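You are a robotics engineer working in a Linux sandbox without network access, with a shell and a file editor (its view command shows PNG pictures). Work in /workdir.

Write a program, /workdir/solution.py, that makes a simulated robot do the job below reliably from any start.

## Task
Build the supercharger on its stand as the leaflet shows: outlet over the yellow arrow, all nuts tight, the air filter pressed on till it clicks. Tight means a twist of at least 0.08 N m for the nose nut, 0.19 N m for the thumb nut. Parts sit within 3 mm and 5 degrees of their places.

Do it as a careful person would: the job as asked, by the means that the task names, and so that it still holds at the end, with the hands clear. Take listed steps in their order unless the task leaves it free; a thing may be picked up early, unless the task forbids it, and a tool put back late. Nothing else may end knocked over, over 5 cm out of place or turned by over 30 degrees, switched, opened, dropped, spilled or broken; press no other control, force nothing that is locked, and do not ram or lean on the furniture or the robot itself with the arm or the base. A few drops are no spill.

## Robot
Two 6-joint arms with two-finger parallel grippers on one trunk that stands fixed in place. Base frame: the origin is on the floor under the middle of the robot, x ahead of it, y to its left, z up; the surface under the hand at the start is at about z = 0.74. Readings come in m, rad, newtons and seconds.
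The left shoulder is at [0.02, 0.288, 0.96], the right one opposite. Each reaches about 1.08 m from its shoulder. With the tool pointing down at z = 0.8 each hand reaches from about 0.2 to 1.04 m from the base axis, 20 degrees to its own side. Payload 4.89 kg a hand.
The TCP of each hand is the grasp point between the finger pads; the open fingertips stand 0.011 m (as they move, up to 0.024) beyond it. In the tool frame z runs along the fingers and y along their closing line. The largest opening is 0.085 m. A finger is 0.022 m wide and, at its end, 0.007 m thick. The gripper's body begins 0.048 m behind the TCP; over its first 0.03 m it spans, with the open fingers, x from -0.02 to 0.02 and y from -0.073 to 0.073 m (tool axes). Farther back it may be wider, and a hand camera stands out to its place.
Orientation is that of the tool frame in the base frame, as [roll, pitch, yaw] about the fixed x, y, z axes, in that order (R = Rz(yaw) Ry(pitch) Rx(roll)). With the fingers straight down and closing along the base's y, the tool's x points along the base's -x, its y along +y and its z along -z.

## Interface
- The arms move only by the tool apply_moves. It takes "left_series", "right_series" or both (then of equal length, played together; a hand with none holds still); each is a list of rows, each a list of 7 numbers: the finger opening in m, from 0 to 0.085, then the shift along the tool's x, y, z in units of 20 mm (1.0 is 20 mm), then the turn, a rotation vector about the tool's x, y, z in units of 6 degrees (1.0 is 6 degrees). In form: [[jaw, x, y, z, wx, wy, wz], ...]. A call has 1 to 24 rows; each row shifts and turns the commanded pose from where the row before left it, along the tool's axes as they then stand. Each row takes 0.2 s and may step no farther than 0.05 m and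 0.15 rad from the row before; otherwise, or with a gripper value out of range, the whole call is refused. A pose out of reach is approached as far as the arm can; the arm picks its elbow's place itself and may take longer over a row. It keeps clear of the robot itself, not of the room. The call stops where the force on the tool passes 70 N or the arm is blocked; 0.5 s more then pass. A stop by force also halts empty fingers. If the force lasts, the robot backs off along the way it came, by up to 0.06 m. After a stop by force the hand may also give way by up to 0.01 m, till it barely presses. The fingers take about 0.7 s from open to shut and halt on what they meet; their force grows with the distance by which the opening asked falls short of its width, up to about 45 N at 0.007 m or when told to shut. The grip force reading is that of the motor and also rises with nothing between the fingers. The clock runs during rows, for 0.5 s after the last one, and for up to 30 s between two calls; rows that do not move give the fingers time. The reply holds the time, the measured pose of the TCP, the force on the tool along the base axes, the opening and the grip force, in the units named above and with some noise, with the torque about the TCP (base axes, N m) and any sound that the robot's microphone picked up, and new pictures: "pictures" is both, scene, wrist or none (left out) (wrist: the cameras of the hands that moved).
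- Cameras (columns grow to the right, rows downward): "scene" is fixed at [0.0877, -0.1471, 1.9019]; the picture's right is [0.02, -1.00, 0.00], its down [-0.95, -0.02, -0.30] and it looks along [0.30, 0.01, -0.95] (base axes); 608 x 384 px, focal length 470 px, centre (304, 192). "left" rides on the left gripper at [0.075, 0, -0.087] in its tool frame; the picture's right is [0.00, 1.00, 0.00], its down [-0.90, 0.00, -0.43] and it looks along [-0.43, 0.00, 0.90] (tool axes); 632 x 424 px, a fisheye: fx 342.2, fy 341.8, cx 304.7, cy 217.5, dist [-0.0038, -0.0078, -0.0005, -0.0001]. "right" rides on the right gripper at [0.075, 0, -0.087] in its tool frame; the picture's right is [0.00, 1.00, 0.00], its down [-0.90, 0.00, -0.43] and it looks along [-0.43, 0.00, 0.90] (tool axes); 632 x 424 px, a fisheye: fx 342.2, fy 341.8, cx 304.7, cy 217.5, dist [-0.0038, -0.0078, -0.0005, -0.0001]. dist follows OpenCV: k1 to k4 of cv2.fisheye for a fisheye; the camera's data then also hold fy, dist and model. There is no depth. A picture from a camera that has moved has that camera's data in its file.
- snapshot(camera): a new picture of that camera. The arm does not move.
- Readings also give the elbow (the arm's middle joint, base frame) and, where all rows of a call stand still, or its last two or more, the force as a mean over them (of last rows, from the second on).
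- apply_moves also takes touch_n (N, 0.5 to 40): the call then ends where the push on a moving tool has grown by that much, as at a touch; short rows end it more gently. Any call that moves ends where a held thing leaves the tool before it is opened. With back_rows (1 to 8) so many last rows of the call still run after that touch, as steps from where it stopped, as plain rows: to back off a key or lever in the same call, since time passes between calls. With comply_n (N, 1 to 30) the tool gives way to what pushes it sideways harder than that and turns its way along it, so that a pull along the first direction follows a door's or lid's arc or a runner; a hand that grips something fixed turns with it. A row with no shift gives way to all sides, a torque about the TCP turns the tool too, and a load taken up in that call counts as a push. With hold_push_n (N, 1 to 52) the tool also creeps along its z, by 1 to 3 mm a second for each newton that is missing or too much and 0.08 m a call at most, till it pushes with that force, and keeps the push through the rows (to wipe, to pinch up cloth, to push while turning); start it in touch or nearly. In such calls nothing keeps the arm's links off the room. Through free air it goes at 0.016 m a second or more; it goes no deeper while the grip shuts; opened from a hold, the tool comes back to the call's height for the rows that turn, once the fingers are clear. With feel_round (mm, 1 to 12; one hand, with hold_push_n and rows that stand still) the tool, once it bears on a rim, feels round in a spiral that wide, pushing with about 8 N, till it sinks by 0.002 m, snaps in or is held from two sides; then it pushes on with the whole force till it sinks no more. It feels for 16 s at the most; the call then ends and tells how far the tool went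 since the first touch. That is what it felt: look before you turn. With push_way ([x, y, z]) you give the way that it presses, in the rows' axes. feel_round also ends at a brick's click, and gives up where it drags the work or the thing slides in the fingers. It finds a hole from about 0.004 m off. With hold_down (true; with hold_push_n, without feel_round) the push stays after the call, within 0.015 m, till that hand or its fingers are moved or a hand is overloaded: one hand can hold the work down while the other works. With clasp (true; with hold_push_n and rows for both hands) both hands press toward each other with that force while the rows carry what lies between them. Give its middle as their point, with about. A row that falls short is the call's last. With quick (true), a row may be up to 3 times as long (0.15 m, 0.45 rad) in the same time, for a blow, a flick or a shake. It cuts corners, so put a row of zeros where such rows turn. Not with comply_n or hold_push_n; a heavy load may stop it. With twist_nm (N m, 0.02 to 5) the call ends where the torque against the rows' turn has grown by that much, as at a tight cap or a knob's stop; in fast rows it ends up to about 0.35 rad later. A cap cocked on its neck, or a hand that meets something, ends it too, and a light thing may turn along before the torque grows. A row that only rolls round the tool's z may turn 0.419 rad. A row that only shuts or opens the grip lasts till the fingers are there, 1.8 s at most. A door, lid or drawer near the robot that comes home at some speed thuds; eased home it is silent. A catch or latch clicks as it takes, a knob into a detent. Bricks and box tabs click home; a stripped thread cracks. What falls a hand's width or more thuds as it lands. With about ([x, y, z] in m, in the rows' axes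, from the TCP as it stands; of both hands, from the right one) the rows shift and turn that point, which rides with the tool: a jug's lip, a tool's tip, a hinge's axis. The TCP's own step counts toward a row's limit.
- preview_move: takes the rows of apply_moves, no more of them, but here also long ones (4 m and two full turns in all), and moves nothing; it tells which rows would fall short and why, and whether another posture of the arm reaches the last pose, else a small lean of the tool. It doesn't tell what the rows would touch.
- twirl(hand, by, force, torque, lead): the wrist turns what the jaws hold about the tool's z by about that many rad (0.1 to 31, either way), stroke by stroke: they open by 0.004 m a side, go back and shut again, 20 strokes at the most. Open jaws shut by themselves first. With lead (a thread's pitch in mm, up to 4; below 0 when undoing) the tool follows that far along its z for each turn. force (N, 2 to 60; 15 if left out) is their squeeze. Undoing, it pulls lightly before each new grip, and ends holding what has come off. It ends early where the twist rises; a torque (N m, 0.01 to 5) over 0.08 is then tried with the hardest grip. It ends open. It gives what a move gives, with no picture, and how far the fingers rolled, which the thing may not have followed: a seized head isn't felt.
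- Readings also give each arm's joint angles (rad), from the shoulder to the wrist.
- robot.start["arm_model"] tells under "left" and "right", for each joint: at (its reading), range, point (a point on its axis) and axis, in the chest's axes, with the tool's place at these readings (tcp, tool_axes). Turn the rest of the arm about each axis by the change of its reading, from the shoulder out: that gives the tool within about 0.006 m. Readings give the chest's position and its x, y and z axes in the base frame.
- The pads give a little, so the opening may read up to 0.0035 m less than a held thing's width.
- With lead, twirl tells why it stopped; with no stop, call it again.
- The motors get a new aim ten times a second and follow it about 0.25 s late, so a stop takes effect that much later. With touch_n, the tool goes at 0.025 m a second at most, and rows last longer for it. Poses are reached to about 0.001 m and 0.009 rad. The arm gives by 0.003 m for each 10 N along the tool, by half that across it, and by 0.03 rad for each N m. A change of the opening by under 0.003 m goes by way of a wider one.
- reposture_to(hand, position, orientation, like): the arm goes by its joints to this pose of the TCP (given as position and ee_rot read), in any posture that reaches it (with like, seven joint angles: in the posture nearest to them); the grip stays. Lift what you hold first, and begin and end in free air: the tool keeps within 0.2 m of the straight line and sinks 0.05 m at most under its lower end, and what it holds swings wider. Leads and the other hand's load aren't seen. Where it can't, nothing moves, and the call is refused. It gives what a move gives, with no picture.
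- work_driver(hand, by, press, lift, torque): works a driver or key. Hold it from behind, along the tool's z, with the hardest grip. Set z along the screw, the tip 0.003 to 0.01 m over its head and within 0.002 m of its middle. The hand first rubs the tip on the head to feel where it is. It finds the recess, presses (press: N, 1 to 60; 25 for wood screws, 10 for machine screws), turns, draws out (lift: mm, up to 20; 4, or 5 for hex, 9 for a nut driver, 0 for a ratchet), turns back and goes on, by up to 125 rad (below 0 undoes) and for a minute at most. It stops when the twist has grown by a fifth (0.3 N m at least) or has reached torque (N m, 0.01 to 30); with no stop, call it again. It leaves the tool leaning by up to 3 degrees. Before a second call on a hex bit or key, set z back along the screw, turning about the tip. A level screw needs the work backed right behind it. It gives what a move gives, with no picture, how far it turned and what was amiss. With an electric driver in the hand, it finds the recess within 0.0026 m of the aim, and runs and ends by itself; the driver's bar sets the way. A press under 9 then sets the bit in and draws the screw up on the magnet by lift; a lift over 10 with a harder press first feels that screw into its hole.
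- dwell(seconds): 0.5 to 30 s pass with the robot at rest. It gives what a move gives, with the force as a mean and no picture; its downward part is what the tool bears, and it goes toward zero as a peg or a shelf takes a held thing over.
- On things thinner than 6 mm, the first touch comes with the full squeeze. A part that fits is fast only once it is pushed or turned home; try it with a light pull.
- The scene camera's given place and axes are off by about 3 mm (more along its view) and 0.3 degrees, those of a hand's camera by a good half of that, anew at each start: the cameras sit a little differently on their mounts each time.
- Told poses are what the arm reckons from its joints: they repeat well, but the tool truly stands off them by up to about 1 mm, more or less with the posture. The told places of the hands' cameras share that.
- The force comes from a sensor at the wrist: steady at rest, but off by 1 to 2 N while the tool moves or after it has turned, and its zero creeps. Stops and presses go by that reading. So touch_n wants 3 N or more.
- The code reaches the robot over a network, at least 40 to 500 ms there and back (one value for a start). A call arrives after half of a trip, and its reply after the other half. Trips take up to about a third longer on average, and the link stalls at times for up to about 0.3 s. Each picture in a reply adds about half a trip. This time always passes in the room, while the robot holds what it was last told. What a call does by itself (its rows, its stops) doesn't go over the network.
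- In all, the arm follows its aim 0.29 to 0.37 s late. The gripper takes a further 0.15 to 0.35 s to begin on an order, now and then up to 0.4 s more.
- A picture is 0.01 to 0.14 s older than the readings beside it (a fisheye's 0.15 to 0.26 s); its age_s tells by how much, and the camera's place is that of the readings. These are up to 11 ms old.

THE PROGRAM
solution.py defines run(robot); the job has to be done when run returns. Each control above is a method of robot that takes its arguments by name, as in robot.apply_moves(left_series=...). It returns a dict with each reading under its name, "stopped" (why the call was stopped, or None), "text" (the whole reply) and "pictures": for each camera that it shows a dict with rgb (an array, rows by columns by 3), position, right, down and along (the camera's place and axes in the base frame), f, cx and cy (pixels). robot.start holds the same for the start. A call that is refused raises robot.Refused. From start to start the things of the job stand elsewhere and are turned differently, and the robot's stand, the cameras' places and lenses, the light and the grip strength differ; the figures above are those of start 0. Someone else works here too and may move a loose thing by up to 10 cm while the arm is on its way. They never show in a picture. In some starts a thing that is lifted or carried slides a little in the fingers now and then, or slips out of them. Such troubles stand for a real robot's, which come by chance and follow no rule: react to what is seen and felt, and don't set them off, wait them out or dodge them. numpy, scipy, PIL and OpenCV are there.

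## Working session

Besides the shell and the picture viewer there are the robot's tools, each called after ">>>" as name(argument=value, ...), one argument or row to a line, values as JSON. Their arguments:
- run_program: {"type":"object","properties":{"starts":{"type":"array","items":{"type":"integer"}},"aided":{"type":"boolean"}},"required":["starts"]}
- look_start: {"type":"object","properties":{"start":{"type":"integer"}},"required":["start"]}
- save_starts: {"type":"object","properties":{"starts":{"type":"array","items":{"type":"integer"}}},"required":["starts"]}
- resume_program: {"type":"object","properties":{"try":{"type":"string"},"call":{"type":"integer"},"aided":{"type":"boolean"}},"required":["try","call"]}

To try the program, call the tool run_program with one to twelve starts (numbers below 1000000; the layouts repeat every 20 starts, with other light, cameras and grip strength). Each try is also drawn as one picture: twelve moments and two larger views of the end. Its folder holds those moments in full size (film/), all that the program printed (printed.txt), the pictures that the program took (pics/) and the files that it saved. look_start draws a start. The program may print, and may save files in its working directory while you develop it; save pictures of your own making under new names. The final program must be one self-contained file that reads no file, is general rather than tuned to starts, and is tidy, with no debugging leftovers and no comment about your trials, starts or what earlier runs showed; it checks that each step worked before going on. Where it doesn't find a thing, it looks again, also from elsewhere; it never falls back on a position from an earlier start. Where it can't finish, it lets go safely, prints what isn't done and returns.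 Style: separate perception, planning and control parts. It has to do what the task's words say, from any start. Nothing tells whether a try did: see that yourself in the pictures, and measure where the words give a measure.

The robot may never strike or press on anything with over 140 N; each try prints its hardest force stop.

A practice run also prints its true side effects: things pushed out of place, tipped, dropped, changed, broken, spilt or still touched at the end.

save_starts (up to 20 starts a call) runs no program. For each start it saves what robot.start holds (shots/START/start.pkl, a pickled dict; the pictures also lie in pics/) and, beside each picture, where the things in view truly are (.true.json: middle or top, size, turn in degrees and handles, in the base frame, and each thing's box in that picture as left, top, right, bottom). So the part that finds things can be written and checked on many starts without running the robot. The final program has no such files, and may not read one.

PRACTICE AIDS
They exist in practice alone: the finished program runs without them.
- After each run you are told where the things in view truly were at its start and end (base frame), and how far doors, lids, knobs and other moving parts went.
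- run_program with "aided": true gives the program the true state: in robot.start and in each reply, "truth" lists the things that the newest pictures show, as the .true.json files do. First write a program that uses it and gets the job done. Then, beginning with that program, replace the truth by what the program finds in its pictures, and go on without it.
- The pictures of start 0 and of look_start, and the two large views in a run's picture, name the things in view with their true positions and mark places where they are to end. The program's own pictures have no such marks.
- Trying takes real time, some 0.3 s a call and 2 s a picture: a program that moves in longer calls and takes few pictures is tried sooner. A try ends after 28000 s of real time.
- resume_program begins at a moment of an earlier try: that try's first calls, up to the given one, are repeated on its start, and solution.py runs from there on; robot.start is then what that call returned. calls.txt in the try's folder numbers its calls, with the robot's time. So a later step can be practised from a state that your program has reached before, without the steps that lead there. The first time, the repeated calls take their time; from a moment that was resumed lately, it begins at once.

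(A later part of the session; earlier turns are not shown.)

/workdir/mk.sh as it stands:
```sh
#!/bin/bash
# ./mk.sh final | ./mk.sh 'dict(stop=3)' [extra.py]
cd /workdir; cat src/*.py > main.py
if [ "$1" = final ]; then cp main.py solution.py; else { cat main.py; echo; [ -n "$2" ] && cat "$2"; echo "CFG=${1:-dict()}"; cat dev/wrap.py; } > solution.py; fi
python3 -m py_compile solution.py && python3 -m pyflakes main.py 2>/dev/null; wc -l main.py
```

```bash
cd /workdir && cat src/40_plan.py src/50_control.py
```

```text
# ======================================================================
# Planning
# ======================================================================

class Reach:
    """Closed-form kinematics of one arm in its elbow-up posture."""
    ROLL_LIMIT = 2.85
    NEAREST_WRIST = 0.17

    def __init__(self, model, chest):
        point, axis = np.array(model["point"]), np.array(model["axis"])
        self.base = point[0] + chest

        def in_plane(a, b):
            return float(np.linalg.norm(np.cross(point[a] - point[b], axis[1])))

        self.farthest_wrist = in_plane(3, 1) + in_plane(4, 3) - 0.008
        self.offset = float((point[5] - point[0]) @ axis[1])
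        self.wrist_link = abs(float((point[6] - point[5]) @ axis[5]))
        self.tool_link = abs(float((np.array(model["tcp"]) - point[5]) @ axis[6]))

    def solve(self, pose):
        """Heading of the arm's plane, distance of the wrist from the shoulder, roll of the tool."""
        x_axis, _, z_axis = pose.frame.axes.T
        centre = pose.p - self.tool_link * z_axis - self.base
        radius = max(np.hypot(*centre[:2]), abs(self.offset) + 1e-6)
        bearing = np.arctan2(centre[1], centre[0]) - np.arcsin(self.offset / radius)
        link = unit(np.cross(z_axis, heading(bearing + np.pi / 2)))
        wrist = centre - self.wrist_link * link
        roll = np.arctan2(np.cross(link, -x_axis) @ z_axis, link @ -x_axis)
        return bearing, float(np.hypot(wrist @ heading(bearing), wrist[2])), float(roll)

    def allows(self, *poses):
        for pose in poses:
            _, stretch, roll = self.solve(pose)
            if not self.NEAREST_WRIST < stretch < self.farthest_wrist or abs(roll) > self.ROLL_LIMIT:
                return False
        return True

    def bearing(self, point):
        return self.solve(Pose(point, 0.0))[0]

    def unwound_yaw(self, pose):
        """The pose's yaw, counted so that going from one to another keeps the wrist off its stop."""
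        bearing, _, roll = self.solve(pose)
        return bearing - roll + wrap(pose.yaw - bearing + roll)

    def between(self, a, b, share, swing):
        """A pose on the way from a to b: on the straight line, or swinging round the arm's base."""
        p = a.p + share * (b.p - a.p)
        if swing:
            ends = [complex(*(end.p - self.base)[:2]) for end in (a, b)]
            radius = abs(ends[0]) + share * (abs(ends[1]) - abs(ends[0]))
            angle = np.angle(ends[0]) + share * np.angle(ends[1] / ends[0])
            p = at_height(self.base + radius * heading(angle), p[2])
        yaw = (1 - share) * self.unwound_yaw(a) + share * self.unwound_yaw(b)
        return Pose(p, yaw, a.tilt + share * (b.tilt - a.tilt))

    def vantage(self, target, z, yaw, slant):
        """A pose at that height from which the hand's camera has the target so far off the tool's axis, or None."""
        for yaw in ([] if yaw is None else [yaw]) + [self.bearing(target)]:
            for tilt in sorted(np.arange(-25, 56, 5) * DEG, key=abs):
                camera = Pose(np.zeros(3), yaw, tilt).frame.to_world(CAMERA)
                ahead = (z + camera[2] - target[2]) * np.tan(tilt + slant)
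                pose = Pose(at_height(target - camera - ahead * heading(yaw), z), yaw, tilt)
                if self.allows(pose):
                    return pose
        return None


class Room:
    """How much room there is round the things on the bench."""
    AMPLE = 20 * MM

    def __init__(self, bench, but=None, keep=lambda points: slice(None)):
        things = [(STAND, bench.stand), (RACK, bench.rack), (LEAFLET, bench.leaflet)]
        things += [(part.kind.shape, part.frame) for part in bench.loose + bench.seated if part is not but]
        points = np.vstack([frame.to_world(shape.shell(8 * MM if shape is LEAFLET else 3 * MM)[0])
                            for shape, frame in things if frame])
        self.tree, self.floor = cKDTree(points[keep(points)]), bench.top

    def around(self, points):
        return min(self.AMPLE, self.tree.query(points, distance_upper_bound=self.AMPLE)[0].min())

    def for_hand(self, pose, opening):
        points = pose.frame.to_world(hand_points(round(opening / MM)))
        body = points[np.linalg.norm(points - pose.p, axis=1) > 0.08]
        return min(self.around(points), body[:, 2].min() - self.floor)

    def height_across(self, reach, a, b, body):
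        """The lowest height at which the points of hand and load swing from a to b well clear of everything."""
        shares = np.linspace(0, 1, 3 + int(gap(a.p, b.p) / 0.025 + abs(reach.unwound_yaw(a) - reach.unwound_yaw(b)) / 0.25))
        z = max(a.p[2], b.p[2])
        swept = [reach.between(a.at(z), b.at(z), share, True).frame.to_world(body) for share in shares]
        rise = max(0.0, self.floor + 0.085 - min(points[:, 2].min() for points in swept))
        while rise < 0.3 and any(self.around(points + rise * UP) < 0.012 for points in swept):
            rise += 0.01
        return z + rise


@dataclass(frozen=True, eq=False)
class Seat:
    """Where a part belongs. It comes in against the z axis of the frame."""
    kind: Kind
    frame: Frame
    stroke: float          # how far from home it first meets what it goes on or into
    sill: float = 0.0      # the fingertips must stay so far over its foot
    lead: float = 0.0      # for a nut: how far from home its thread takes
    twist: float = 0.0     # for a nut: the twist that counts as tight, in N m

    @property
    def way_out(self):
        return self.frame.axes[:, 2]

    def on(self, stand):
        return replace(self, frame=stand.carry(self.frame))

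    @cached_property
    def choices(self):
        """All ways of sitting there that are equally good."""
        flipped = Frame(UP * self.kind.height, rot_y(np.pi))
        return [self.frame.carry(turn).carry(flip) for turn in turns(self.kind.symmetry or 24)
                for flip in [Frame()] + [flipped] * self.kind.reversible]


def seat(kind, height, meets, at=(0, 0, 0), yaw=0.0, sill=0, lead=0, twist=0.0):
    """An upright Seat, from heights over the bench in millimetres."""
    return Seat(kind, Frame(mm(*at) + mm(0, 0, height), rot_z(yaw)), *mm(meets - height, sill, lead), twist)


LEAFLET_STEPS = [
    seat(ROTOR, 2, 26), seat(STATOR, 20, 146), seat(JACKET, 23, 146),
    *[seat(SPACER, 26, 144, stud) for stud in STUDS],
    seat(PLATE, 81, 146), seat(BEARING, 87, 146, sill=13.5), seat(SEAL, 89, 146), seat(COLLAR, 99, 146, sill=7.5),
    seat(WHEEL, 109, 146), seat(NOSE_NUT, 135.5, 146, lead=6.3, twist=0.08), seat(VOLUTE, 89, 155, yaw=-90 * DEG),
    *[seat(THUMB_NUT, 124.5, 144, stud, lead=6.5, twist=0.19) for stud in STUDS],
    Seat(COUPLER, Frame(mm(-46.5, -74.8, 108), rot_z(-90 * DEG) @ LYING), 36 * MM),
    seat(FILTER, 147, 159)]

PITCH = 1 * MM
SPARE = 12 * MM         # the jaws open so much wider than a part
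STEEPEST = 52 * DEG


def pinch(point, yaw, tilt, width):
    """The pose in which pads that are shut to a width have their lowest corner level with a point between them."""
    inset = PAD_HALF_WIDTH * (1 - 0.8 * min(abs(tilt) / (45 * DEG), 1))
    tips = (point + np.sign(tilt) * (PAD_HALF_WIDTH * np.cos(tilt) - inset) * heading(yaw)
            + PAD_HALF_WIDTH * abs(np.sin(tilt)) * UP)
    pose = Pose(tips, yaw, tilt)
    return pose.shifted(-fingertip(width) * pose.frame.axes[:, 2])


def lowest_tip(pose, width):
    return pose.p[2] - fingertip(width) * np.cos(pose.tilt) - PAD_HALF_WIDTH * abs(np.sin(pose.tilt))


def grasps(part):
    """Poses in which the fingers can shut on a part, each with the width between them."""
    kind = part.kind
    if part.frame.upright:
        point = part.frame.origin + kind.hold * UP
        return [(pinch(point, part.frame.yaw + yaw * DEG, tilt * DEG, kind.width), kind.width)
                for tilt in (0, 8, -8, 16, -16, 24, -24, 34, -34, 45, -45) for yaw in range(0, 360, 15)]
    axis = part.frame.axes[:, 2]
    along = np.arctan2(axis[1], axis[0])
    depth = min(kind.radius - 1.5 * MM, 10 * MM)
    offsets = [0.0] if kind is COUPLER else [side * max(kind.height / 2 - 11 * MM, 0) for side in (-1, 1)]
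    return [(pinch(part.middle + offset * axis - depth * UP, along + turn, tilt * DEG, kind.width), kind.width)
            for tilt in (0, 15, -15, 30, -30, 39, -39, 45, -45, 51, -51) for turn in (0, np.pi) for offset in offsets]


def hover(part, pick, width):
    """The pose just short of the part from which the fingers go straight in."""
    top = part.middle[2] + (part.kind.height / 2 if part.frame.upright else part.kind.radius)
    return pick.shifted(-pick.frame.axes[:, 2] * (top + 0.015 - lowest_tip(pick, width)) / np.cos(pick.tilt))


def tool_pose(place, grip):
    """The pose of the tool that brings a part held with that grip to a place."""
    pose = Pose.nearest(place.carry(grip.inverse))
    return pose.shifted(place.origin - pose.frame.to_world(grip.origin))


def shortfall(seat, home, width):
    """How far short of home the hand must let go, to keep its tips over the sill and its palm off the post."""
    if not seat.frame.upright:
        return 0.0
    foot = seat.frame.origin[2]
    return max(0.0, foot + seat.sill - lowest_tip(home, width), foot + seat.stroke + 3 * MM - PALM - home.p[2])


@dataclass(frozen=True)
class Plan:
    side: str
    part: Part
    pick: Pose
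    width: float
    place: Frame = None     # which of the seat's choices the part takes

    @property
    def home(self):
        return tool_pose(self.place, self.pick.frame.relative(self.part.frame))


def squeeze_cost(room):
    return np.inf if room < 2.5 * MM else 4 * (1 - room / Room.AMPLE) ** 3


class Planner:
    """Ways for either arm to take a part to a seat."""

    def __init__(self, bench, reaches, part, seat):
        self.reaches, self.part, self.seat = reaches, part, seat
        self.grasps = grasps(part)
        lowest = lowest_tip(*self.grasps[0]) - MM
        self.at_pick = Room(bench, part, lambda points: points[:, 2] > lowest)
        self.at_seat = room_at(bench, seat, part)
        self.seat_costs = {}

    def posture_cost(self, side, pick):
        reach = self.reaches[side]
        return 3 * abs(pick.tilt) + 0.15 * abs(reach.solve(pick)[2]) + 4 * abs(self.part.middle[1] - reach.base[1])

    def pick_cost(self, plan):
        poses = plan.pick, hover(self.part, plan.pick, plan.width)
        if not self.reaches[plan.side].allows(*poses, plan.pick.shifted(0.1 * UP)):
            return np.inf
        return squeeze_cost(min(self.at_pick.for_hand(pose, plan.width + SPARE) for pose in poses))

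    def seat_cost(self, plan):
        seat, reach = self.seat, self.reaches[plan.side]
        tool = plan.place.carry(self.part.frame.relative(plan.pick.frame))
        if abs(tool.axes[2, 1]) > 0.03 or -tool.axes[2, 2] < np.cos(STEEPEST):
            return np.inf
        home = Pose.nearest(tool)
        key = (plan.side, *np.round([*home.p * 500, *heading(home.yaw) * 20, home.tilt * 20]))
        if key not in self.seat_costs:
            short = shortfall(seat, home, plan.width)
            ends = [home.shifted(seat.way_out * way) for way in (short, seat.stroke + 0.02)]
            swings = [ends[0].swung(angle, seat.frame.origin) for angle in (-0.8, 0.8) if seat.lead]
            self.seat_costs[key] = np.inf if not reach.allows(*ends, *swings) else (
                squeeze_cost(min(self.at_seat.for_hand(pose, plan.width + SPARE) for pose in ends))
                + 0.15 * abs(reach.solve(home)[2]) + 30 * short)
        return self.seat_costs[key]

    def plans(self, side_in_use):
        """Yields whole plans with their costs, the cheapest first; each is worked out only when its turn comes."""
        order = count()
        queue = [(self.posture_cost(side, pick) + 0.4 * (side != side_in_use), next(order),
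                  Plan(side, self.part, pick, width)) for side in self.reaches for pick, width in self.grasps]
        heapq.heapify(queue)
        while queue and np.isfinite(queue[0][0]):
            cost, _, plan = heapq.heappop(queue)
            if plan.place:
                yield cost, plan
                continue
            cost += self.pick_cost(plan)
            for place in self.seat.choices if np.isfinite(cost) else []:
                whole = replace(plan, place=place)
                heapq.heappush(queue, (cost + self.seat_cost(whole), next(order), whole))


def room_at(bench, seat, part):
    """The room for a hand at a seat, leaving out what is under its fingertips or between them."""
    sill = seat.frame.origin[2] + max(seat.sill, seat.kind.hold) - MM if seat.frame.upright else bench.top
    return Room(bench, part, lambda points: (points[:, 2] > sill)
                & (np.hypot(*seat.frame.to_local(points)[:, :2].T) > seat.kind.width / 2))


def ranked_plans(bench, reaches, parts, seat, side_in_use):
    planners = [Planner(bench, reaches, part, seat).plans(side_in_use) for part in parts]
    return (plan for _, plan in heapq.merge(*planners, key=lambda item: item[0]))


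def turning_arc(reach, room, pose, axis, opening):
    """How far a hand on a nut can swing back, and on, about the nut's axis."""
    def farthest(step):
        angle = 0.0
        while abs(angle) < 2 * np.pi:
            swung = pose.swung(angle + step, axis)
            if not reach.allows(swung) or room.for_hand(swung, opening) < 4 * MM:
                break
            angle += step
        return angle

    return farthest(0.1), farthest(-0.1)


# ======================================================================
# Control
# ======================================================================

class Setback(Exception):
    """A step did not work out; it can be tried again."""


class Arm:
    """One arm with its hand and camera."""
    ROW_UNITS = np.repeat([20 * MM, 6 * DEG], 3)
    MOST_ROWS = 24

    def __init__(self, robot, side):
        self.robot, self.side = robot, side
        self.heard = set()         # sounds since the last part was picked
        self.reach = Reach(robot.start["arm_model"][side], np.array(robot.start["chest position"]))
        self.read(robot.start)
        self.aim = self.frame      # the commanded pose, from which the next rows count
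        self.tool_in_camera = told_camera(robot.start["pictures"][side]).relative(self.frame)
        self.mount = Frame()
        self.stand = None          # the stand's place as this arm reckons it
        self.jaws = WIDEST

    def read(self, reply):
        self.reply = reply
        self.frame = Frame(np.array(reply[f"{self.side}_position"]),
                           Rotation.from_euler("xyz", reply[f"{self.side}_ee_rot"]).as_matrix())
        self.opening = reply[f"{self.side}_opening"]
        self.force = np.array(reply[f"{self.side}_ft_force"])
        self.heard |= {sound for sound in ("snap", "click", "crack") if sound in str(reply.get("heard"))}

    @property
    def pose(self):
        return Pose.nearest(self.aim)

    @property
    def stopped(self):
        return self.reply.get("stopped") or ""

    def look(self):
        picture = self.robot.snapshot(camera=self.side)["pictures"][self.side]
        return View(picture, told_camera(picture).carry(self.tool_in_camera), self.opening, self.mount)

    def steps(self, poses):
        frames = [self.aim] + [pose.frame for pose in poses]
        return np.array([a.step_to(b) for a, b in zip(frames, frames[1:])])

    def steps_along(self, pose_at, stride, turn):
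        """The fewest equal steps along a path that keep within a stride and a turn."""
        number = 1
        while True:
            steps = self.steps([pose_at((i + 1) / number) for i in range(number)])
            excess = (np.linalg.norm(steps.reshape(-1, 2, 3), axis=2) / [stride, turn]).max()
            if excess <= 1 or number > 200:
                return steps
            number = max(number + 1, int(number * excess))

    def series(self, steps):
        return {f"{self.side}_series": [[self.jaws, *(step / self.ROW_UNITS).tolist()] for step in steps]}

    def follow_aim(self, steps):
        """Works out where a call has left the commanded pose: at its end, or as far along as the tool got."""
        scale, passed = np.repeat([1, 0.05], 3), []
        for step in steps:
            share = (self.aim.step_to(self.frame) * scale) @ (step * scale) / ((step * scale) @ (step * scale) + 1e-12)
            passed.append(self.aim.stepped(step * np.clip(share, 0, 1)))
            self.aim = self.aim.stepped(step)
        if self.stopped:
            self.aim = min(passed, key=lambda aim: np.linalg.norm(aim.step_to(self.frame) * scale))
        if np.linalg.norm(self.aim.step_to(self.frame) * scale) > 5 * MM:
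            self.aim = self.frame

    def play(self, steps, **options):
        self.read(self.robot.apply_moves(**self.series(steps), pictures="none", **options))
        self.follow_aim(steps)

    def move(self, goal, stride=0.048, turn=0.145, swing=False, **options):
        """Goes to a pose; tells whether it got through without a stop."""
        for _ in range(12):
            start = self.pose
            steps = self.steps_along(lambda share: self.reach.between(start, goal, share, swing), stride, turn)
            self.play(steps[:self.MOST_ROWS], **options)
            if "left the tool" in self.stopped:
                raise Setback("it slipped out of the fingers")
            if self.stopped or len(steps) <= self.MOST_ROWS:
                break
        return not self.stopped

    def go(self, goal, **options):
        """A move through free air, where the measured pose helps to keep track of the commanded one."""
        for _ in range(2):
            if not self.move(goal, **options):
                break
            self.aim = self.aim.stepped(self.aim.step_to(self.frame) * np.repeat([0.5, 0.2], 3))
            if np.linalg.norm(self.frame.origin - goal.p) < 5 * MM:
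                return
        raise Setback(f"the {self.side} hand did not get through")

    def settle(self, goal):
        for _ in range(2):
            if np.linalg.norm(self.frame.origin - goal.p) > 0.5 * MM:
                self.go(goal)

    def feel(self, goal, force, stride=2 * MM):
        """Goes toward a pose till it meets something; tells whether it did."""
        return not self.move(goal, stride=stride, touch_n=force)

    def give_way(self, along):
        """The commanded pose, moved aside by what pushes the tool across a direction."""
        push = self.force - (self.force @ along) * along
        return self.pose.shifted(unit(push) * np.clip((np.linalg.norm(push) - 2) * 0.25 * MM, 0, 1.5 * MM))

    def feel_round(self, way):
        """Searches for the hole with what the hand holds, pressing that way."""
        self.play(np.zeros((2, 6)), hold_push_n=10, feel_round=5, push_way=(way @ self.aim.axes).tolist())
        self.aim = Frame(self.frame.origin, self.aim.axes)

    def travel(self, goal, room, load=None):
        """Goes up, across and down to a pose, clear of all that is known; load is points in the tool's frame."""
        body = hand_points(round(self.jaws / MM))
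        z = room.height_across(self.reach, self.pose, goal, body if load is None else np.vstack([body, load]))
        if z > self.pose.p[2] + 3 * MM:
            self.move(self.pose.at(z))
        brisk = dict(stride=0.08, turn=0.3, quick=True) if load is None else {}
        if z > goal.p[2] + 3 * MM:
            self.move(goal.at(z), swing=True, **brisk)
            self.go(goal)
        else:
            self.go(goal, swing=True, **brisk)

    def can_reach(self, poses):
        """Asks the robot whether the arm gets through these poses."""
        path = [self.reach.between(a, b, share, True)
                for a, b in zip([self.pose] + poses, poses) for share in (1 / 3, 2 / 3, 1)]
        try:
            return "fall short" not in self.robot.preview_move(**self.series(self.steps(path)))["text"]
        except self.robot.Refused:
            return False

    def set_jaws(self, opening):
        self.jaws = float(np.clip(opening, 0, WIDEST))
        self.play(np.zeros((1, 6)))

    def shut_on(self, width):
        """Grips hard; tells whether something of that width is between the pads."""
        self.set_jaws(width - 10 * MM)
        return self.holds(width)

    def holds(self, width):
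        return abs(self.opening - width) < 3 * MM

    def stroke(self, angle, axis, sink=0.0):
        """Swings about an upright axis while sinking; tells how far it got."""
        start = self.pose
        yaw = self.reach.unwound_yaw(start)
        steps = self.steps_along(lambda share: start.swung(share * angle, axis).shifted(-share * sink * UP), 0.04, 0.4)
        self.play(steps[:self.MOST_ROWS], quick=True)
        return self.reach.unwound_yaw(self.pose) - yaw

    def twist(self, axis):
        """The torque on the tool about an upright axis; it grows as a nut resists tightening."""
        return self.reply[f"{self.side}_ft_torque"][2] + np.cross(self.frame.origin - axis, self.force)[2]

    def tighten(self, axis, width, target):
        """Turns a nut on in small steps with the hardest grip, till it takes that twist; gives the most that it took."""
        self.set_jaws(self.jaws)
        slack = most = self.twist(axis)
        self.shut_on(width)
        for _ in range(30):
            self.stroke(-0.03, axis)
            most = max(most, self.twist(axis))
            if most - slack > target:
                break
        self.set_jaws(width + 8 * MM)
        return most - max(slack, self.twist(axis))
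```

```bash
cd /workdir && cat src/60_job.py dev/wrap.py
```

```text
# ======================================================================
# The job
# ======================================================================

@dataclass
class Hold:
    """A part in a hand."""
    arm: Arm
    part: Part
    width: float
    grip: Frame        # the part in the tool's frame
    seen: Fit          # the same, as the hand's camera last saw it

    @property
    def load(self):
        return self.grip.to_world(self.part.kind.shape.shell(5 * MM)[0])

    @property
    def frame(self):
        return self.arm.frame.carry(self.grip)


class Job:
    TRIES = 5
    LOOKOUT_Z = 1.06

    def __init__(self, robot):
        self.robot = robot
        self.arms = {side: Arm(robot, side) for side in ("right", "left")}
        self.reaches = {side: arm.reach for side, arm in self.arms.items()}
        self.arm = self.bench = None
        self.steps = list(LEAFLET_STEPS)
        self.doubts = []

    # ----- getting about

    def park(self, arm):
        rest = Pose(np.array([0.40, np.copysign(0.50, arm.reach.base[1]), 1.12]), 0.0)
        if self.bench:
            arm.travel(rest, Room(self.bench))
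        else:
            arm.move(arm.pose.at(max(arm.pose.p[2], self.LOOKOUT_Z)))
            arm.go(rest, swing=True)

    def use(self, side):
        """Only one arm is over the bench at a time."""
        if self.arm and self.arm.side != side:
            self.park(self.arm)
        self.arm = self.arms[side]
        return self.arm

    def look_at(self, target, z, yaw=None, slant=13 * DEG):
        self.arm.jaws, room = WIDEST, Room(self.bench)
        poses = (self.arm.reach.vantage(target, z + rise, yaw, slant) for rise in (0, 0.03, 0.06, 0.09))
        pose = next((pose for pose in poses if pose and room.for_hand(pose, WIDEST) > 15 * MM), None)
        if pose is None:
            raise Setback("there is no place to look from")
        self.arm.travel(pose, room)
        return self.arm.look()

    # ----- taking stock

    def locate_stand(self):
        """Looks for the stand with the scene camera, and failing that with each hand's."""
        stand = find_stand([View(self.robot.snapshot(camera="scene")["pictures"]["scene"])])
        for arm in self.arms.values():
            if not stand:
                arm.go(Pose(np.array([0.55, arm.reach.base[1] / 3, 1.15]), 0.0, 15 * DEG), swing=True)
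                stand = find_stand([arm.look()])
                self.park(arm)
        if not stand:
            raise Setback("the stand is not to be seen")
        return stand

    def survey(self):
        for arm in self.arms.values():
            self.park(arm)
        self.bench = Bench(self.locate_stand())
        views = []
        for side in self.arms:
            views += self.survey_side(self.use(side))
        self.bench.find_outline(views)
        self.bench.find_leaflet(views)
        self.bench.take_stock(views, self.bench.stand.origin, 0.56)

    def look_over_half(self):
        outward = np.sign(self.arm.reach.base[1])
        return [self.look_at(self.bench.stand.origin + (ahead, outward * aside, 0), self.LOOKOUT_Z, 0.0)
                for ahead, aside in ((0.15, 0.30), (-0.13, 0.26))]

    def look_again(self):
        views = []
        for side in sorted(self.arms, key=lambda side: side != self.arm.side):
            self.use(side)
            views += self.look_over_half()
        self.bench.take_stock(views, self.bench.stand.origin, 0.6, toppled=True)

    def survey_side(self, arm):
        """Looks over one half of the bench, and learns this arm's camera on the stand."""
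        middle, wide = self.bench.stand.origin, self.look_over_half()
        bearing = arm.reach.bearing(middle)
        wide.append(self.look_at(middle, self.LOOKOUT_Z, bearing + wrap(45 * DEG - bearing, 90 * DEG)))
        close = []
        for roll in (0, -2.1, 2.1):
            arm.travel(Pose(middle + 0.19 * UP, bearing + roll), Room(self.bench))
            close.append(arm.look())
        fit = calibrate(self.bench.stand, wide[-1:] + close)
        arm.mount, arm.stand, self.bench.stand = fit.mount, fit.frame, fit.frame
        return [view.remounted(arm.mount) for view in wide]

    # ----- picking

    def choose(self, parts, seat):
        """The best plan that the robot can also carry out."""
        for plan in islice(ranked_plans(self.bench, self.reaches, parts, seat, self.arm.side), 0, 200, 1):
            before, home = hover(plan.part, plan.pick, plan.width), plan.home
            over = home.shifted(seat.way_out * (seat.stroke + 0.02))
            z = max(before.p[2], over.p[2])
            if self.use(plan.side).can_reach([before.at(z), plan.pick, plan.pick.at(z), over.at(z), home]):
                return plan
        raise Setback("no way to take it to its place")

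    def approach(self, seat):
        """Finds a part for the seat, has a close look at it and plans its move."""
        if self.bench.missing(seat.kind):
            self.look_again()
        parts = [part for part in self.bench.loose if part.kind is seat.kind]
        parts = [part for part in parts if gap(part.middle, seat.frame.origin) < 5 * MM] or parts
        if not parts:
            raise Setback("it is not to be seen")
        plan = self.choose(parts, seat)
        view = self.look_at(plan.part.middle, max(self.bench.top + 0.19, plan.pick.p[2] + 0.08), plan.pick.yaw)
        self.bench.review(view, plan.part)
        if plan.part not in self.bench.loose:
            raise Setback("it is no longer where it was")
        return self.choose([plan.part], seat), view

    def pick(self, plan, earlier_view):
        arm, part, width = self.arm, plan.part, plan.width
        planned = part.frame
        arm.jaws = min(width + SPARE, WIDEST)
        arm.travel(hover(part, plan.pick, width), Room(self.bench))
        if not self.bench.check(part, arm.look(), earlier_view):
            raise Setback("it is no longer where it was")
        pick = Pose.nearest(part.frame.carry(planned.relative(plan.pick.frame)))
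        arm.settle(hover(part, pick, width))
        if arm.feel(pick, 5, stride=5 * MM):
            raise Setback("the fingers met something on the way in")
        arm.settle(pick)
        if not arm.shut_on(width):
            raise Setback("the fingers did not get hold of it")
        view = arm.look()
        grip = view.tool.relative(pinched(part, view))
        self.bench.loose.remove(part)
        arm.heard.clear()
        return Hold(arm, part, width, grip, seen_grip(part.kind, grip, view))

    def check_grip(self, hold):
        """Follows the part if it has slid in the fingers."""
        if not hold.arm.holds(hold.width):
            raise Setback("it slipped out of the fingers")
        now = seen_grip(hold.part.kind, hold.seen.frame, hold.arm.look(), hold.seen.support)
        if np.linalg.norm(hold.seen.frame.step_to(now.frame) * np.repeat([1, 0.05], 3)) > 1.5 * MM:
            hold.grip, hold.seen = now.frame.carry(hold.seen.frame.relative(hold.grip)), now

    # ----- fitting

    def carry(self, hold, seat, place):
        """Brings the part to just short of its seat; gives the pose in which it will be home."""
        arm, ahead = hold.arm, seat.way_out * (seat.stroke + 12 * MM)
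        arm.move(arm.pose.shifted(0.03 * UP), stride=0.012)
        arm.travel(tool_pose(place, hold.grip).shifted(ahead), Room(self.bench), hold.load)
        self.check_grip(hold)
        home = tool_pose(place, hold.grip)
        arm.settle(home.shifted(seat.way_out * (seat.stroke + 4 * MM)))
        return home

    @staticmethod
    def slide_on(arm, seat, home, end):
        """Feels the part along its way in, to so far short of home; gives how far short it stays."""
        def short(point):
            return float((point - home.p) @ seat.way_out)

        start, felt_round = arm.pose, False
        for _ in range(12):
            before = short(arm.frame.origin)
            way, stride = next(((way, stride) for way, stride in ((seat.stroke - 16 * MM, 2 * MM), (end + 5 * MM, 5 * MM))
                                if end < way < before - 2 * MM), (end, 2 * MM))
            beyond = 3 * MM * (way <= seat.lead)
            touched = arm.feel(start.shifted(seat.way_out * (way - beyond - short(start.p))), 8, stride)
            now = short(arm.frame.origin)
            if now < end + 1.5 * MM and (touched or way == end):
                break
            if touched and before - now < MM:
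                if felt_round:
                    break
                arm.feel_round(-seat.way_out)
                felt_round = True
            start = arm.give_way(seat.way_out) if touched else arm.pose
        return short(arm.frame.origin)

    @staticmethod
    def press(arm, seat, force):
        """Pushes a part on along its way with that force, and eases off again."""
        arm.feel(arm.pose.shifted(-seat.way_out * 0.02), force, MM)
        arm.move(arm.pose.shifted(arm.force @ seat.way_out * 0.15 * MM * seat.way_out))

    def click_on(self, arm, seat):
        for force in (15, 25, 35):
            if not arm.heard & {"snap", "click"}:
                self.press(arm, seat, force)
        if not arm.heard & {"snap", "click"} and not arm.feel(arm.pose.shifted(seat.way_out * 5 * MM), 5, MM):
            raise Setback("it did not click on")

    @staticmethod
    def stand_up(hold, seat, home):
        """Brings a leaning hand upright round a nut that rests on its thread; gives the new home pose."""
        arm = hold.arm
        upright = pinch(seat.frame.origin + seat.kind.hold * UP, home.yaw, 0.0, hold.width)
        if abs(home.tilt) < 3 * DEG or not arm.reach.allows(upright, upright.shifted(0.04 * UP)):
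            return home
        arm.set_jaws(hold.width + 8 * MM)
        arm.go(upright.shifted(seat.lead * UP))
        return upright

    def screw(self, hold, seat, home):
        """Runs a nut down with a light grip, which slips once it is down, and then tightens it; gives its twist."""
        arm, axis, wide = hold.arm, seat.frame.origin, hold.width + 8 * MM
        back, on = turning_arc(arm.reach, room_at(self.bench, seat, None), arm.pose, axis, wide)
        swung, due, twist = 0.0, 2 * np.pi * (seat.lead / PITCH + 0.3), 0.0
        for _ in range(40):
            if due > 0:
                arm.set_jaws(hold.width - 3 * MM)
                sink = np.clip(arm.pose.p[2] - home.p[2], 0, (swung - on) / (2 * np.pi) * PITCH)
                turned = arm.stroke(on - swung, axis, sink)
                swung, due = swung + turned, due + turned
                arm.set_jaws(wide)
                swung += arm.stroke((back if due > 0 else min(back, on + 3)) - swung, axis)
                continue
            yaw = arm.reach.unwound_yaw(arm.pose)
            twist = max(twist, arm.tighten(axis, hold.width, seat.twist + 0.09))
            swung += arm.reach.unwound_yaw(arm.pose) - yaw
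            if twist > seat.twist + 0.04 or "crack" in arm.heard:
                break
            due = 2.0
        return twist

    @staticmethod
    def let_go(arm):
        arm.set_jaws(max(arm.jaws, arm.opening + SPARE))
        arm.move(arm.pose.shifted(-arm.aim.axes[:, 2] * 0.03), stride=0.02)

    def put_back(self, hold, seat):
        """Draws a part off its seat and sets it down where it came from."""
        arm, rest = hold.arm, tool_pose(hold.part.frame, hold.grip)
        if gap(hold.frame.origin, seat.frame.origin) < seat.stroke + hold.part.kind.height + 0.02:
            off = seat.stroke + 0.015 - (hold.frame.origin - seat.frame.origin) @ seat.way_out
            arm.feel(arm.pose.shifted(seat.way_out * max(off, 0)), 25, 5 * MM)
        arm.travel(rest.shifted(0.03 * UP), Room(self.bench), hold.load)
        arm.feel(rest.shifted(-2 * MM * UP), 5)
        self.bench.loose.append(hold.part)

    def fit(self, hold, seat, place):
        """Takes a held part home, and makes it fast if it is a nut or clicks on."""
        arm, name = hold.arm, seat.kind.name
        home = self.carry(hold, seat, place)
        end = max(shortfall(seat, home, hold.width), seat.lead)
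        short = self.slide_on(arm, seat, home, end)
        falls_home = seat.frame.upright and not seat.lead and short < seat.stroke - 8 * MM
        if short > end + 3 * MM and not falls_home:
            raise Setback("it would not go on")
        if seat.kind is FILTER:
            self.click_on(arm, seat)
        elif seat.kind is COUPLER:
            self.press(arm, seat, 15)
        elif seat.lead:
            twist = self.screw(hold, seat, self.stand_up(hold, seat, home))
            if twist < seat.twist or "crack" in arm.heard:
                self.doubts.append(f"a {name} is not tight: it took {twist:.2f} N m")

    def confirm(self, seat, place):
        """Makes sure by eye that a part that was let go sits at its place, from other sides too if need be."""
        kind, middle, yaw = seat.kind, Part(seat.kind, place).middle, self.arm.pose.yaw
        views = []
        for turn in (0, 100 * DEG, -100 * DEG):
            views.append(self.look_at(middle, middle[2] + 0.08, yaw + turn, 32 * DEG) if turn else self.arm.look())
            support, off = self.bench.seating(kind, place, seat.way_out, views)
            if support > 0.6 and off < 3 * MM:
                return
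        along = [(*self.bench.seating(kind, place.shifted(way * seat.way_out), seat.way_out, views), way)
                 for way in np.arange(3 * MM, seat.stroke + 3 * MM, 5 * MM)]
        higher, more, way = max(along)
        if not seat.lead and higher > 0.7 and way + more > 3 * MM and (higher > support + 0.15 or off > 3 * MM):
            self.bench.loose.append(Part(kind, place.shifted((way + more) * seat.way_out)))
            raise Setback("it stuck on its way in")
        self.look_again()
        if not self.bench.missing(kind):
            raise Setback("it fell off")
        self.doubts.append(f"a {kind.name} could not be seen at its place")

    def install(self, step):
        plan, view = self.approach(step.on(self.bench.stand))
        arm = self.arm
        seat = step.on(arm.stand)
        place = arm.stand.carry(self.bench.stand.relative(plan.place))
        hold = self.pick(plan, view)
        try:
            self.fit(hold, seat, place)
        except Setback:
            if arm.holds(hold.width) and "left the tool" not in arm.stopped:
                self.put_back(hold, seat)
            raise
        self.let_go(arm)
        self.confirm(seat, place)
        self.bench.seated.append(Part(seat.kind, plan.place))

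    def do_step(self, step):
        for _ in range(self.TRIES):
            try:
                return self.install(step)
            except (Setback, self.robot.Refused) as setback:
                print(f"{step.kind.name}: {setback}")
                self.let_go(self.arm)
        raise Setback(f"the {step.kind.name} could not be fitted")

    def build(self):
        try:
            if not self.bench:
                self.survey()
            while self.steps:
                self.do_step(self.steps[0])
                self.steps.pop(0)
        except (Setback, self.robot.Refused) as setback:
            print(f"Stopped: {setback}. Not done: {', '.join(step.kind.name for step in self.steps)}.")
        if self.arm:
            self.park(self.arm)
        for doubt in self.doubts:
            print(f"Not sure of this: {doubt}.")


def run(robot):
    Job(robot).build()
# dev recorder; exec'd after the sources.  CFG = dict(stop=n steps, resume=path, after=callable)
import pickle,sys,time as _t,io,traceback,os
np.set_printoptions(precision=1,suppress=True,linewidth=200)
_KN={k.name:k for k in PLAINEST_FIRST}; _SH={'STAND':STAND}
class Rec:
    def __init__(s,robot): s.r=robot; s.start=robot.start; s.Refused=robot.Refused; s.n=0; s.log=[]; s.t=robot.start['time_s']; s.truth=robot.start.get('truth'); s.f=open('trace.txt','a')
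    def note(s,*a): print(*a,file=s.f); s.f.flush()
    def __getattr__(s,name):
        fn=getattr(s.r,name)
        def call(**k):
            fr=sys._getframe(1); tags=[]
            while fr and len(tags)<6:
                if fr.f_code.co_name not in ('play','call','<lambda>','<listcomp>','w'): tags.append(fr.f_code.co_name)
                fr=fr.f_back
            s.n+=1
            try: r=fn(**k)
            except s.Refused as e: s.note(s.n,'REFUSED',name,tags,e); raise
            s.t=r.get('time_s',s.t); s.truth=r.get('truth') or s.truth
            lite={a:b for a,b in r.items() if a!='pictures'}; lite['pictures']={c:{a:b for a,b in p.items() if a!='rgb'} for c,p in (r.get('pictures') or {}).items()}
            s.log.append((s.n,name,tags,k,lite))
            side='left' if 'left_series' in k or k.get('hand')=='left' else 'right'; line='%d t%.0f %s'%(s.n,s.t,'<'.join(tags[:3]))
            if side+'_position' in r and name!='preview_move':
                line+=' %s n%d p%s F%s T%s o%.1f'%(side[0],len(k.get(side+'_series',[])),np.array(r[side+'_position'])*1e3,np.array(r[side+'_ft_force']),(np.array(r[side+'_ft_torque'])*1e3).round().astype(int),r[side+'_opening']*1e3)
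                line+=''.join(' %s=%s'%(a,str(b)[:140]) for a,b in r.items() if b is not None and (a=='stopped' or a not in s.start and 'mean' not in a and 'allow' not in a and 'stopped in' not in a))
            elif name=='preview_move' and 'fall short' in r['text']: line+=' '+r['text'][:150]
            s.note(line); return r
        return call
class Pk(pickle.Pickler):
    def persistent_id(s,o):
        if isinstance(o,Kind): return ('kind',o.name)
        if isinstance(o,Rec): return ('robot',0)
        if isinstance(o,type) and o.__name__ in globals() and globals()[o.__name__] is o and o.__module__==Frame.__module__: return ('cls',o.__name__)
def _dump(o):
    if isinstance(o,Kind): return ('K',o.name)
    if isinstance(o,Rec): return ('R',)
    if isinstance(o,(Frame,Part,Bench,Arm,Reach,Seat,Pose,Job,Hold,Plan)): return ('O',type(o).__name__,{a:_dump(b) for a,b in vars(o).items() if a not in ('reply','choices') and not callable(b) and not(a=='frame' and isinstance(o,Pose))})
    if isinstance(o,list): return ('L',[_dump(x) for x in o])
    if isinstance(o,dict): return ('D',{a:_dump(b) for a,b in o.items()})
    return ('V',o)
def _load(d,rec=None):
    if d[0]=='K': return _KN[d[1]]
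    if d[0]=='R': return rec
    if d[0]=='O':
        o=object.__new__(globals()[d[1]]); o.__dict__.update({a:_load(b,rec) for a,b in d[2].items()}); return o
    if d[0]=='L': return [_load(x,rec) for x in d[1]]
    if d[0]=='D': return {a:_load(b,rec) for a,b in d[1].items()}
    return d[1]
def _truth_of(rec,kind,p):
    nm={'spacer':'long spacer','bearing':'sealed bearing'}.get(kind.name,kind.name)
    c=[t for t in rec.truth or [] if t['name']==nm]
    return min(c,key=lambda t:np.linalg.norm(np.array(t['centre'])-p)) if c else None
class _Stop(BaseException): pass
def run(robot):
    rec=Rec(robot)
    if CFG.get('resume'):
        f=os.path.dirname(CFG['resume'])+'/start.pkl'; s0=pickle.load(open(f,'rb')); rec.start={**s0,**robot.start,'pictures':s0['pictures']}
    pickle.dump({**rec.start,'pictures':{c:{a:b for a,b in p.items() if a!='rgb'} for c,p in rec.start['pictures'].items()}},open('start.pkl','wb'))
    job=Job(rec); looks=[]; T0=_t.time()
    if CFG.get('resume'):
        n,d=pickle.load(open(CFG['resume'],'rb')); old=_load(d,rec); rec.n=n
        job.bench=old.bench; job.steps=list(LEAFLET_STEPS[len(LEAFLET_STEPS)-len(old.steps):]); job.arm=job.arms[old.arm.side]
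        for s_,a in job.arms.items(): o=old.arms[s_]; a.mount,a.stand,a.jaws,a.tool_in_camera=o.mount,o.stand,o.jaws,o.tool_in_camera
    def wrapm(cls,name,post):
        f=getattr(cls,name)
        def w(*a,**k):
            r=f(*a,**k); post(r,*a,**k); return r
        setattr(cls,name,w)
    def wrapf(name,post):
        f=globals()[name]
        def w(*a,**k):
            r=f(*a,**k); post(r,*a,**k); return r
        globals()[name]=w
    def ck(*a,**k):
        done=len(LEAFLET_STEPS)-len(job.steps)+(1 if len(a)>2 else 0); steps=job.steps; job.steps=list(LEAFLET_STEPS[done:])
        pickle.dump((rec.n,_dump(job)),open('ck%02d.pkl'%done,'wb')); job.steps=steps
        msg='== done %d call %d t%.0f real %.0f'%(done,rec.n,rec.t,_t.time()-T0)
        if len(a)>2 and rec.truth:
            p=job.bench.seated[-1]; t=_truth_of(rec,p.kind,p.middle)
            if t: msg+=' %s truth-seat %s tilt %s'%(p.kind.name,(np.array(t['centre'])-p.middle)*1e3,t['tilt'])
        elif len(a)<=2: msg+=' '+' '.join('%s%d'%(p.kind.name.split()[-1][:3],p.merit*100) for p in job.bench.loose)
        rec.note(msg); save()
        if done>=CFG.get('stop',99): raise _Stop
    def save(): pickle.dump((rec.log,looks),open('log.pkl','wb'))
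    wrapm(Job,'survey',ck); wrapm(Job,'do_step',ck)
    wrapm(Arm,'look',lambda v,arm:looks.append((rec.n,arm.side,rec.log[-1][2],_dump(v.tool),arm.opening,_dump(arm.mount),_dump(arm.stand),_dump(job.bench))))
    def chk(r,b,part,*view):
        t=_truth_of(rec,part.kind,part.middle); rec.note('   check',part.kind.name,r,'%.2f'%part.merit,(part.middle-t['centre'])*1e3 if t else '')
    wrapm(Bench,'check',chk)
    def tr(kind,grip,view):
        m=view.tool.carry(grip).to_world(UP*kind.height/2); t=_truth_of(rec,kind,m)
        return 'true-seen %s tilt %s'%((np.array(t['centre'])-m)@view.tool.axes*1e3,t['tilt']) if t else ''
    def sg(r,kind,grip,view,*a,**k):
        rec.note('   seen_grip',kind.name,'at',r.frame.origin*1e3,'d',(r.frame.origin-grip.origin)*1e3,'rot %.1f'%(Rotation.from_matrix(r.frame.axes@grip.axes.T).as_rotvec()[1]/DEG),'sup %.2f'%r.support,tr(kind,r.frame,view)); looks.append((rec.n,'grip',kind.name,_dump(grip),_dump(r.frame)))
    wrapf('seen_grip',sg)
    wrapm(Bench,'seating',lambda r,b,k,*a:rec.note('   seating',k.name,'%.2f %+.1f'%(r[0],r[1]*1e3)))
    wrapm(Arm,'tighten',lambda r,*a:rec.note('   twist %.2f'%r))
    _so=Job.slide_on
    def so(arm,seat,home,end):
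        r=_so(arm,seat,home,end); rec.note('   slid',seat.kind.name,'short %.1f end %.1f'%(r*1e3,end*1e3)); return r
    Job.slide_on=staticmethod(so)
    def pr(*a): rec.note('   PRINT',*a); sys.stdout.write('%d '%rec.n+' '.join(map(str,a))+'\n')
    globals()['print']=lambda *a,**k: pr(*a) if not k else __import__('builtins').print(*a,**k)
    wrapm(Job,'choose',lambda p,*a:rec.note('   plan',p.part.kind.name,p.side,'yaw %.0f tilt %.0f > yaw %.0f tilt %.0f'%(wrap(p.pick.yaw)/DEG,p.pick.tilt/DEG,p.home.yaw/DEG,p.home.tilt/DEG)))
    try:
        if CFG.get('before'): CFG['before'](job,rec)
        else: job.build()
    except _Stop: pass
    except Exception: print(traceback.format_exc()[-1500:])
    finally: save()
    if CFG.get('after'):
        try: CFG['after'](job,rec)
        finally: save()
```

```bash
cd /workdir && ./mk.sh 'dict(stop=2)'
```

```text
1686 main.py
```

>>> run_program(
  starts=[19],
  aided=true,
)

```text
start 19: the program ran to its end; ended at 192 s after 92 calls; force stops 0; side effects: none; picture: runs/021_start19/film.png
truly, at the start (base frame, m): rotor middle [0.925, 0.165, 0.822], turned -90.0 degrees; stator middle [0.81, 0.186, 0.765], turned -97.0 degrees; cooling jacket middle [0.702, 0.184, 0.769], turned -84.0 degrees; long spacer middle [0.886, 0.106, 0.767], turned 61.0 degrees; long spacer middle [0.86, -0.069, 0.777], turned 21.0 degrees; long spacer middle [1.116, 0.284, 0.767], turned -143.0 degrees; long spacer middle [0.987, 0.251, 0.767], turned 156.0 degrees; back plate middle [0.743, 0.368, 0.749], turned 83.0 degrees; sealed bearing middle [0.612, 0.276, 0.746], turned 127.0 degrees; seal ring middle [0.637, 0.077, 0.748], turned -153.0 degrees; shaft collar middle [0.88, 0.122, 0.745], turned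 33.0 degrees; compressor wheel middle [0.648, -0.011, 0.753], turned -87.0 degrees; volute middle [0.819, -0.347, 0.775], turned 85.0 degrees; outlet coupler middle [0.69, -0.16, 0.763], turned 90.0 degrees; nose nut middle [0.636, -0.328, 0.75], turned 113.0 degrees; thumb nut middle [0.615, -0.122, 0.748], turned 134.0 degrees
truly, at the end (base frame, m): rotor middle [0.84, 0.0, 0.814], turned -90.0 degrees; stator middle [0.84, 0.0, 0.785], turned -125.0 degrees; cooling jacket middle [0.702, 0.184, 0.769], turned -84.0 degrees; long spacer middle [0.886, 0.106, 0.767], turned 61.0 degrees; long spacer middle [0.86, -0.069, 0.777], turned 21.0 degrees; long spacer middle [1.116, 0.284, 0.767], turned -143.0 degrees; long spacer middle [0.987, 0.251, 0.767], turned 156.0 degrees; back plate middle [0.743, 0.368, 0.749], turned 83.0 degrees; sealed bearing middle [0.612, 0.276, 0.746], turned 127.0 degrees; seal ring middle [0.637, 0.077, 0.748], turned -153.0 degrees; shaft collar middle [0.88, 0.122, 0.745], turned 33.0 degrees; compressor wheel middle [0.648, -0.011, 0.753], turned -87.0 degrees; volute middle [0.819, -0.347, 0.775], turned 85.0 degrees; outlet coupler middle [0.69, -0.16, 0.763], turned 90.0 degrees; nose nut middle [0.636, -0.328, 0.75], turned 113.0 degrees; thumb nut middle [0.615, -0.122, 0.748], turned 134.0 degrees
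```

```bash
cd /workdir && ./mk.sh 'dict()'
```

```text
1686 main.py
```

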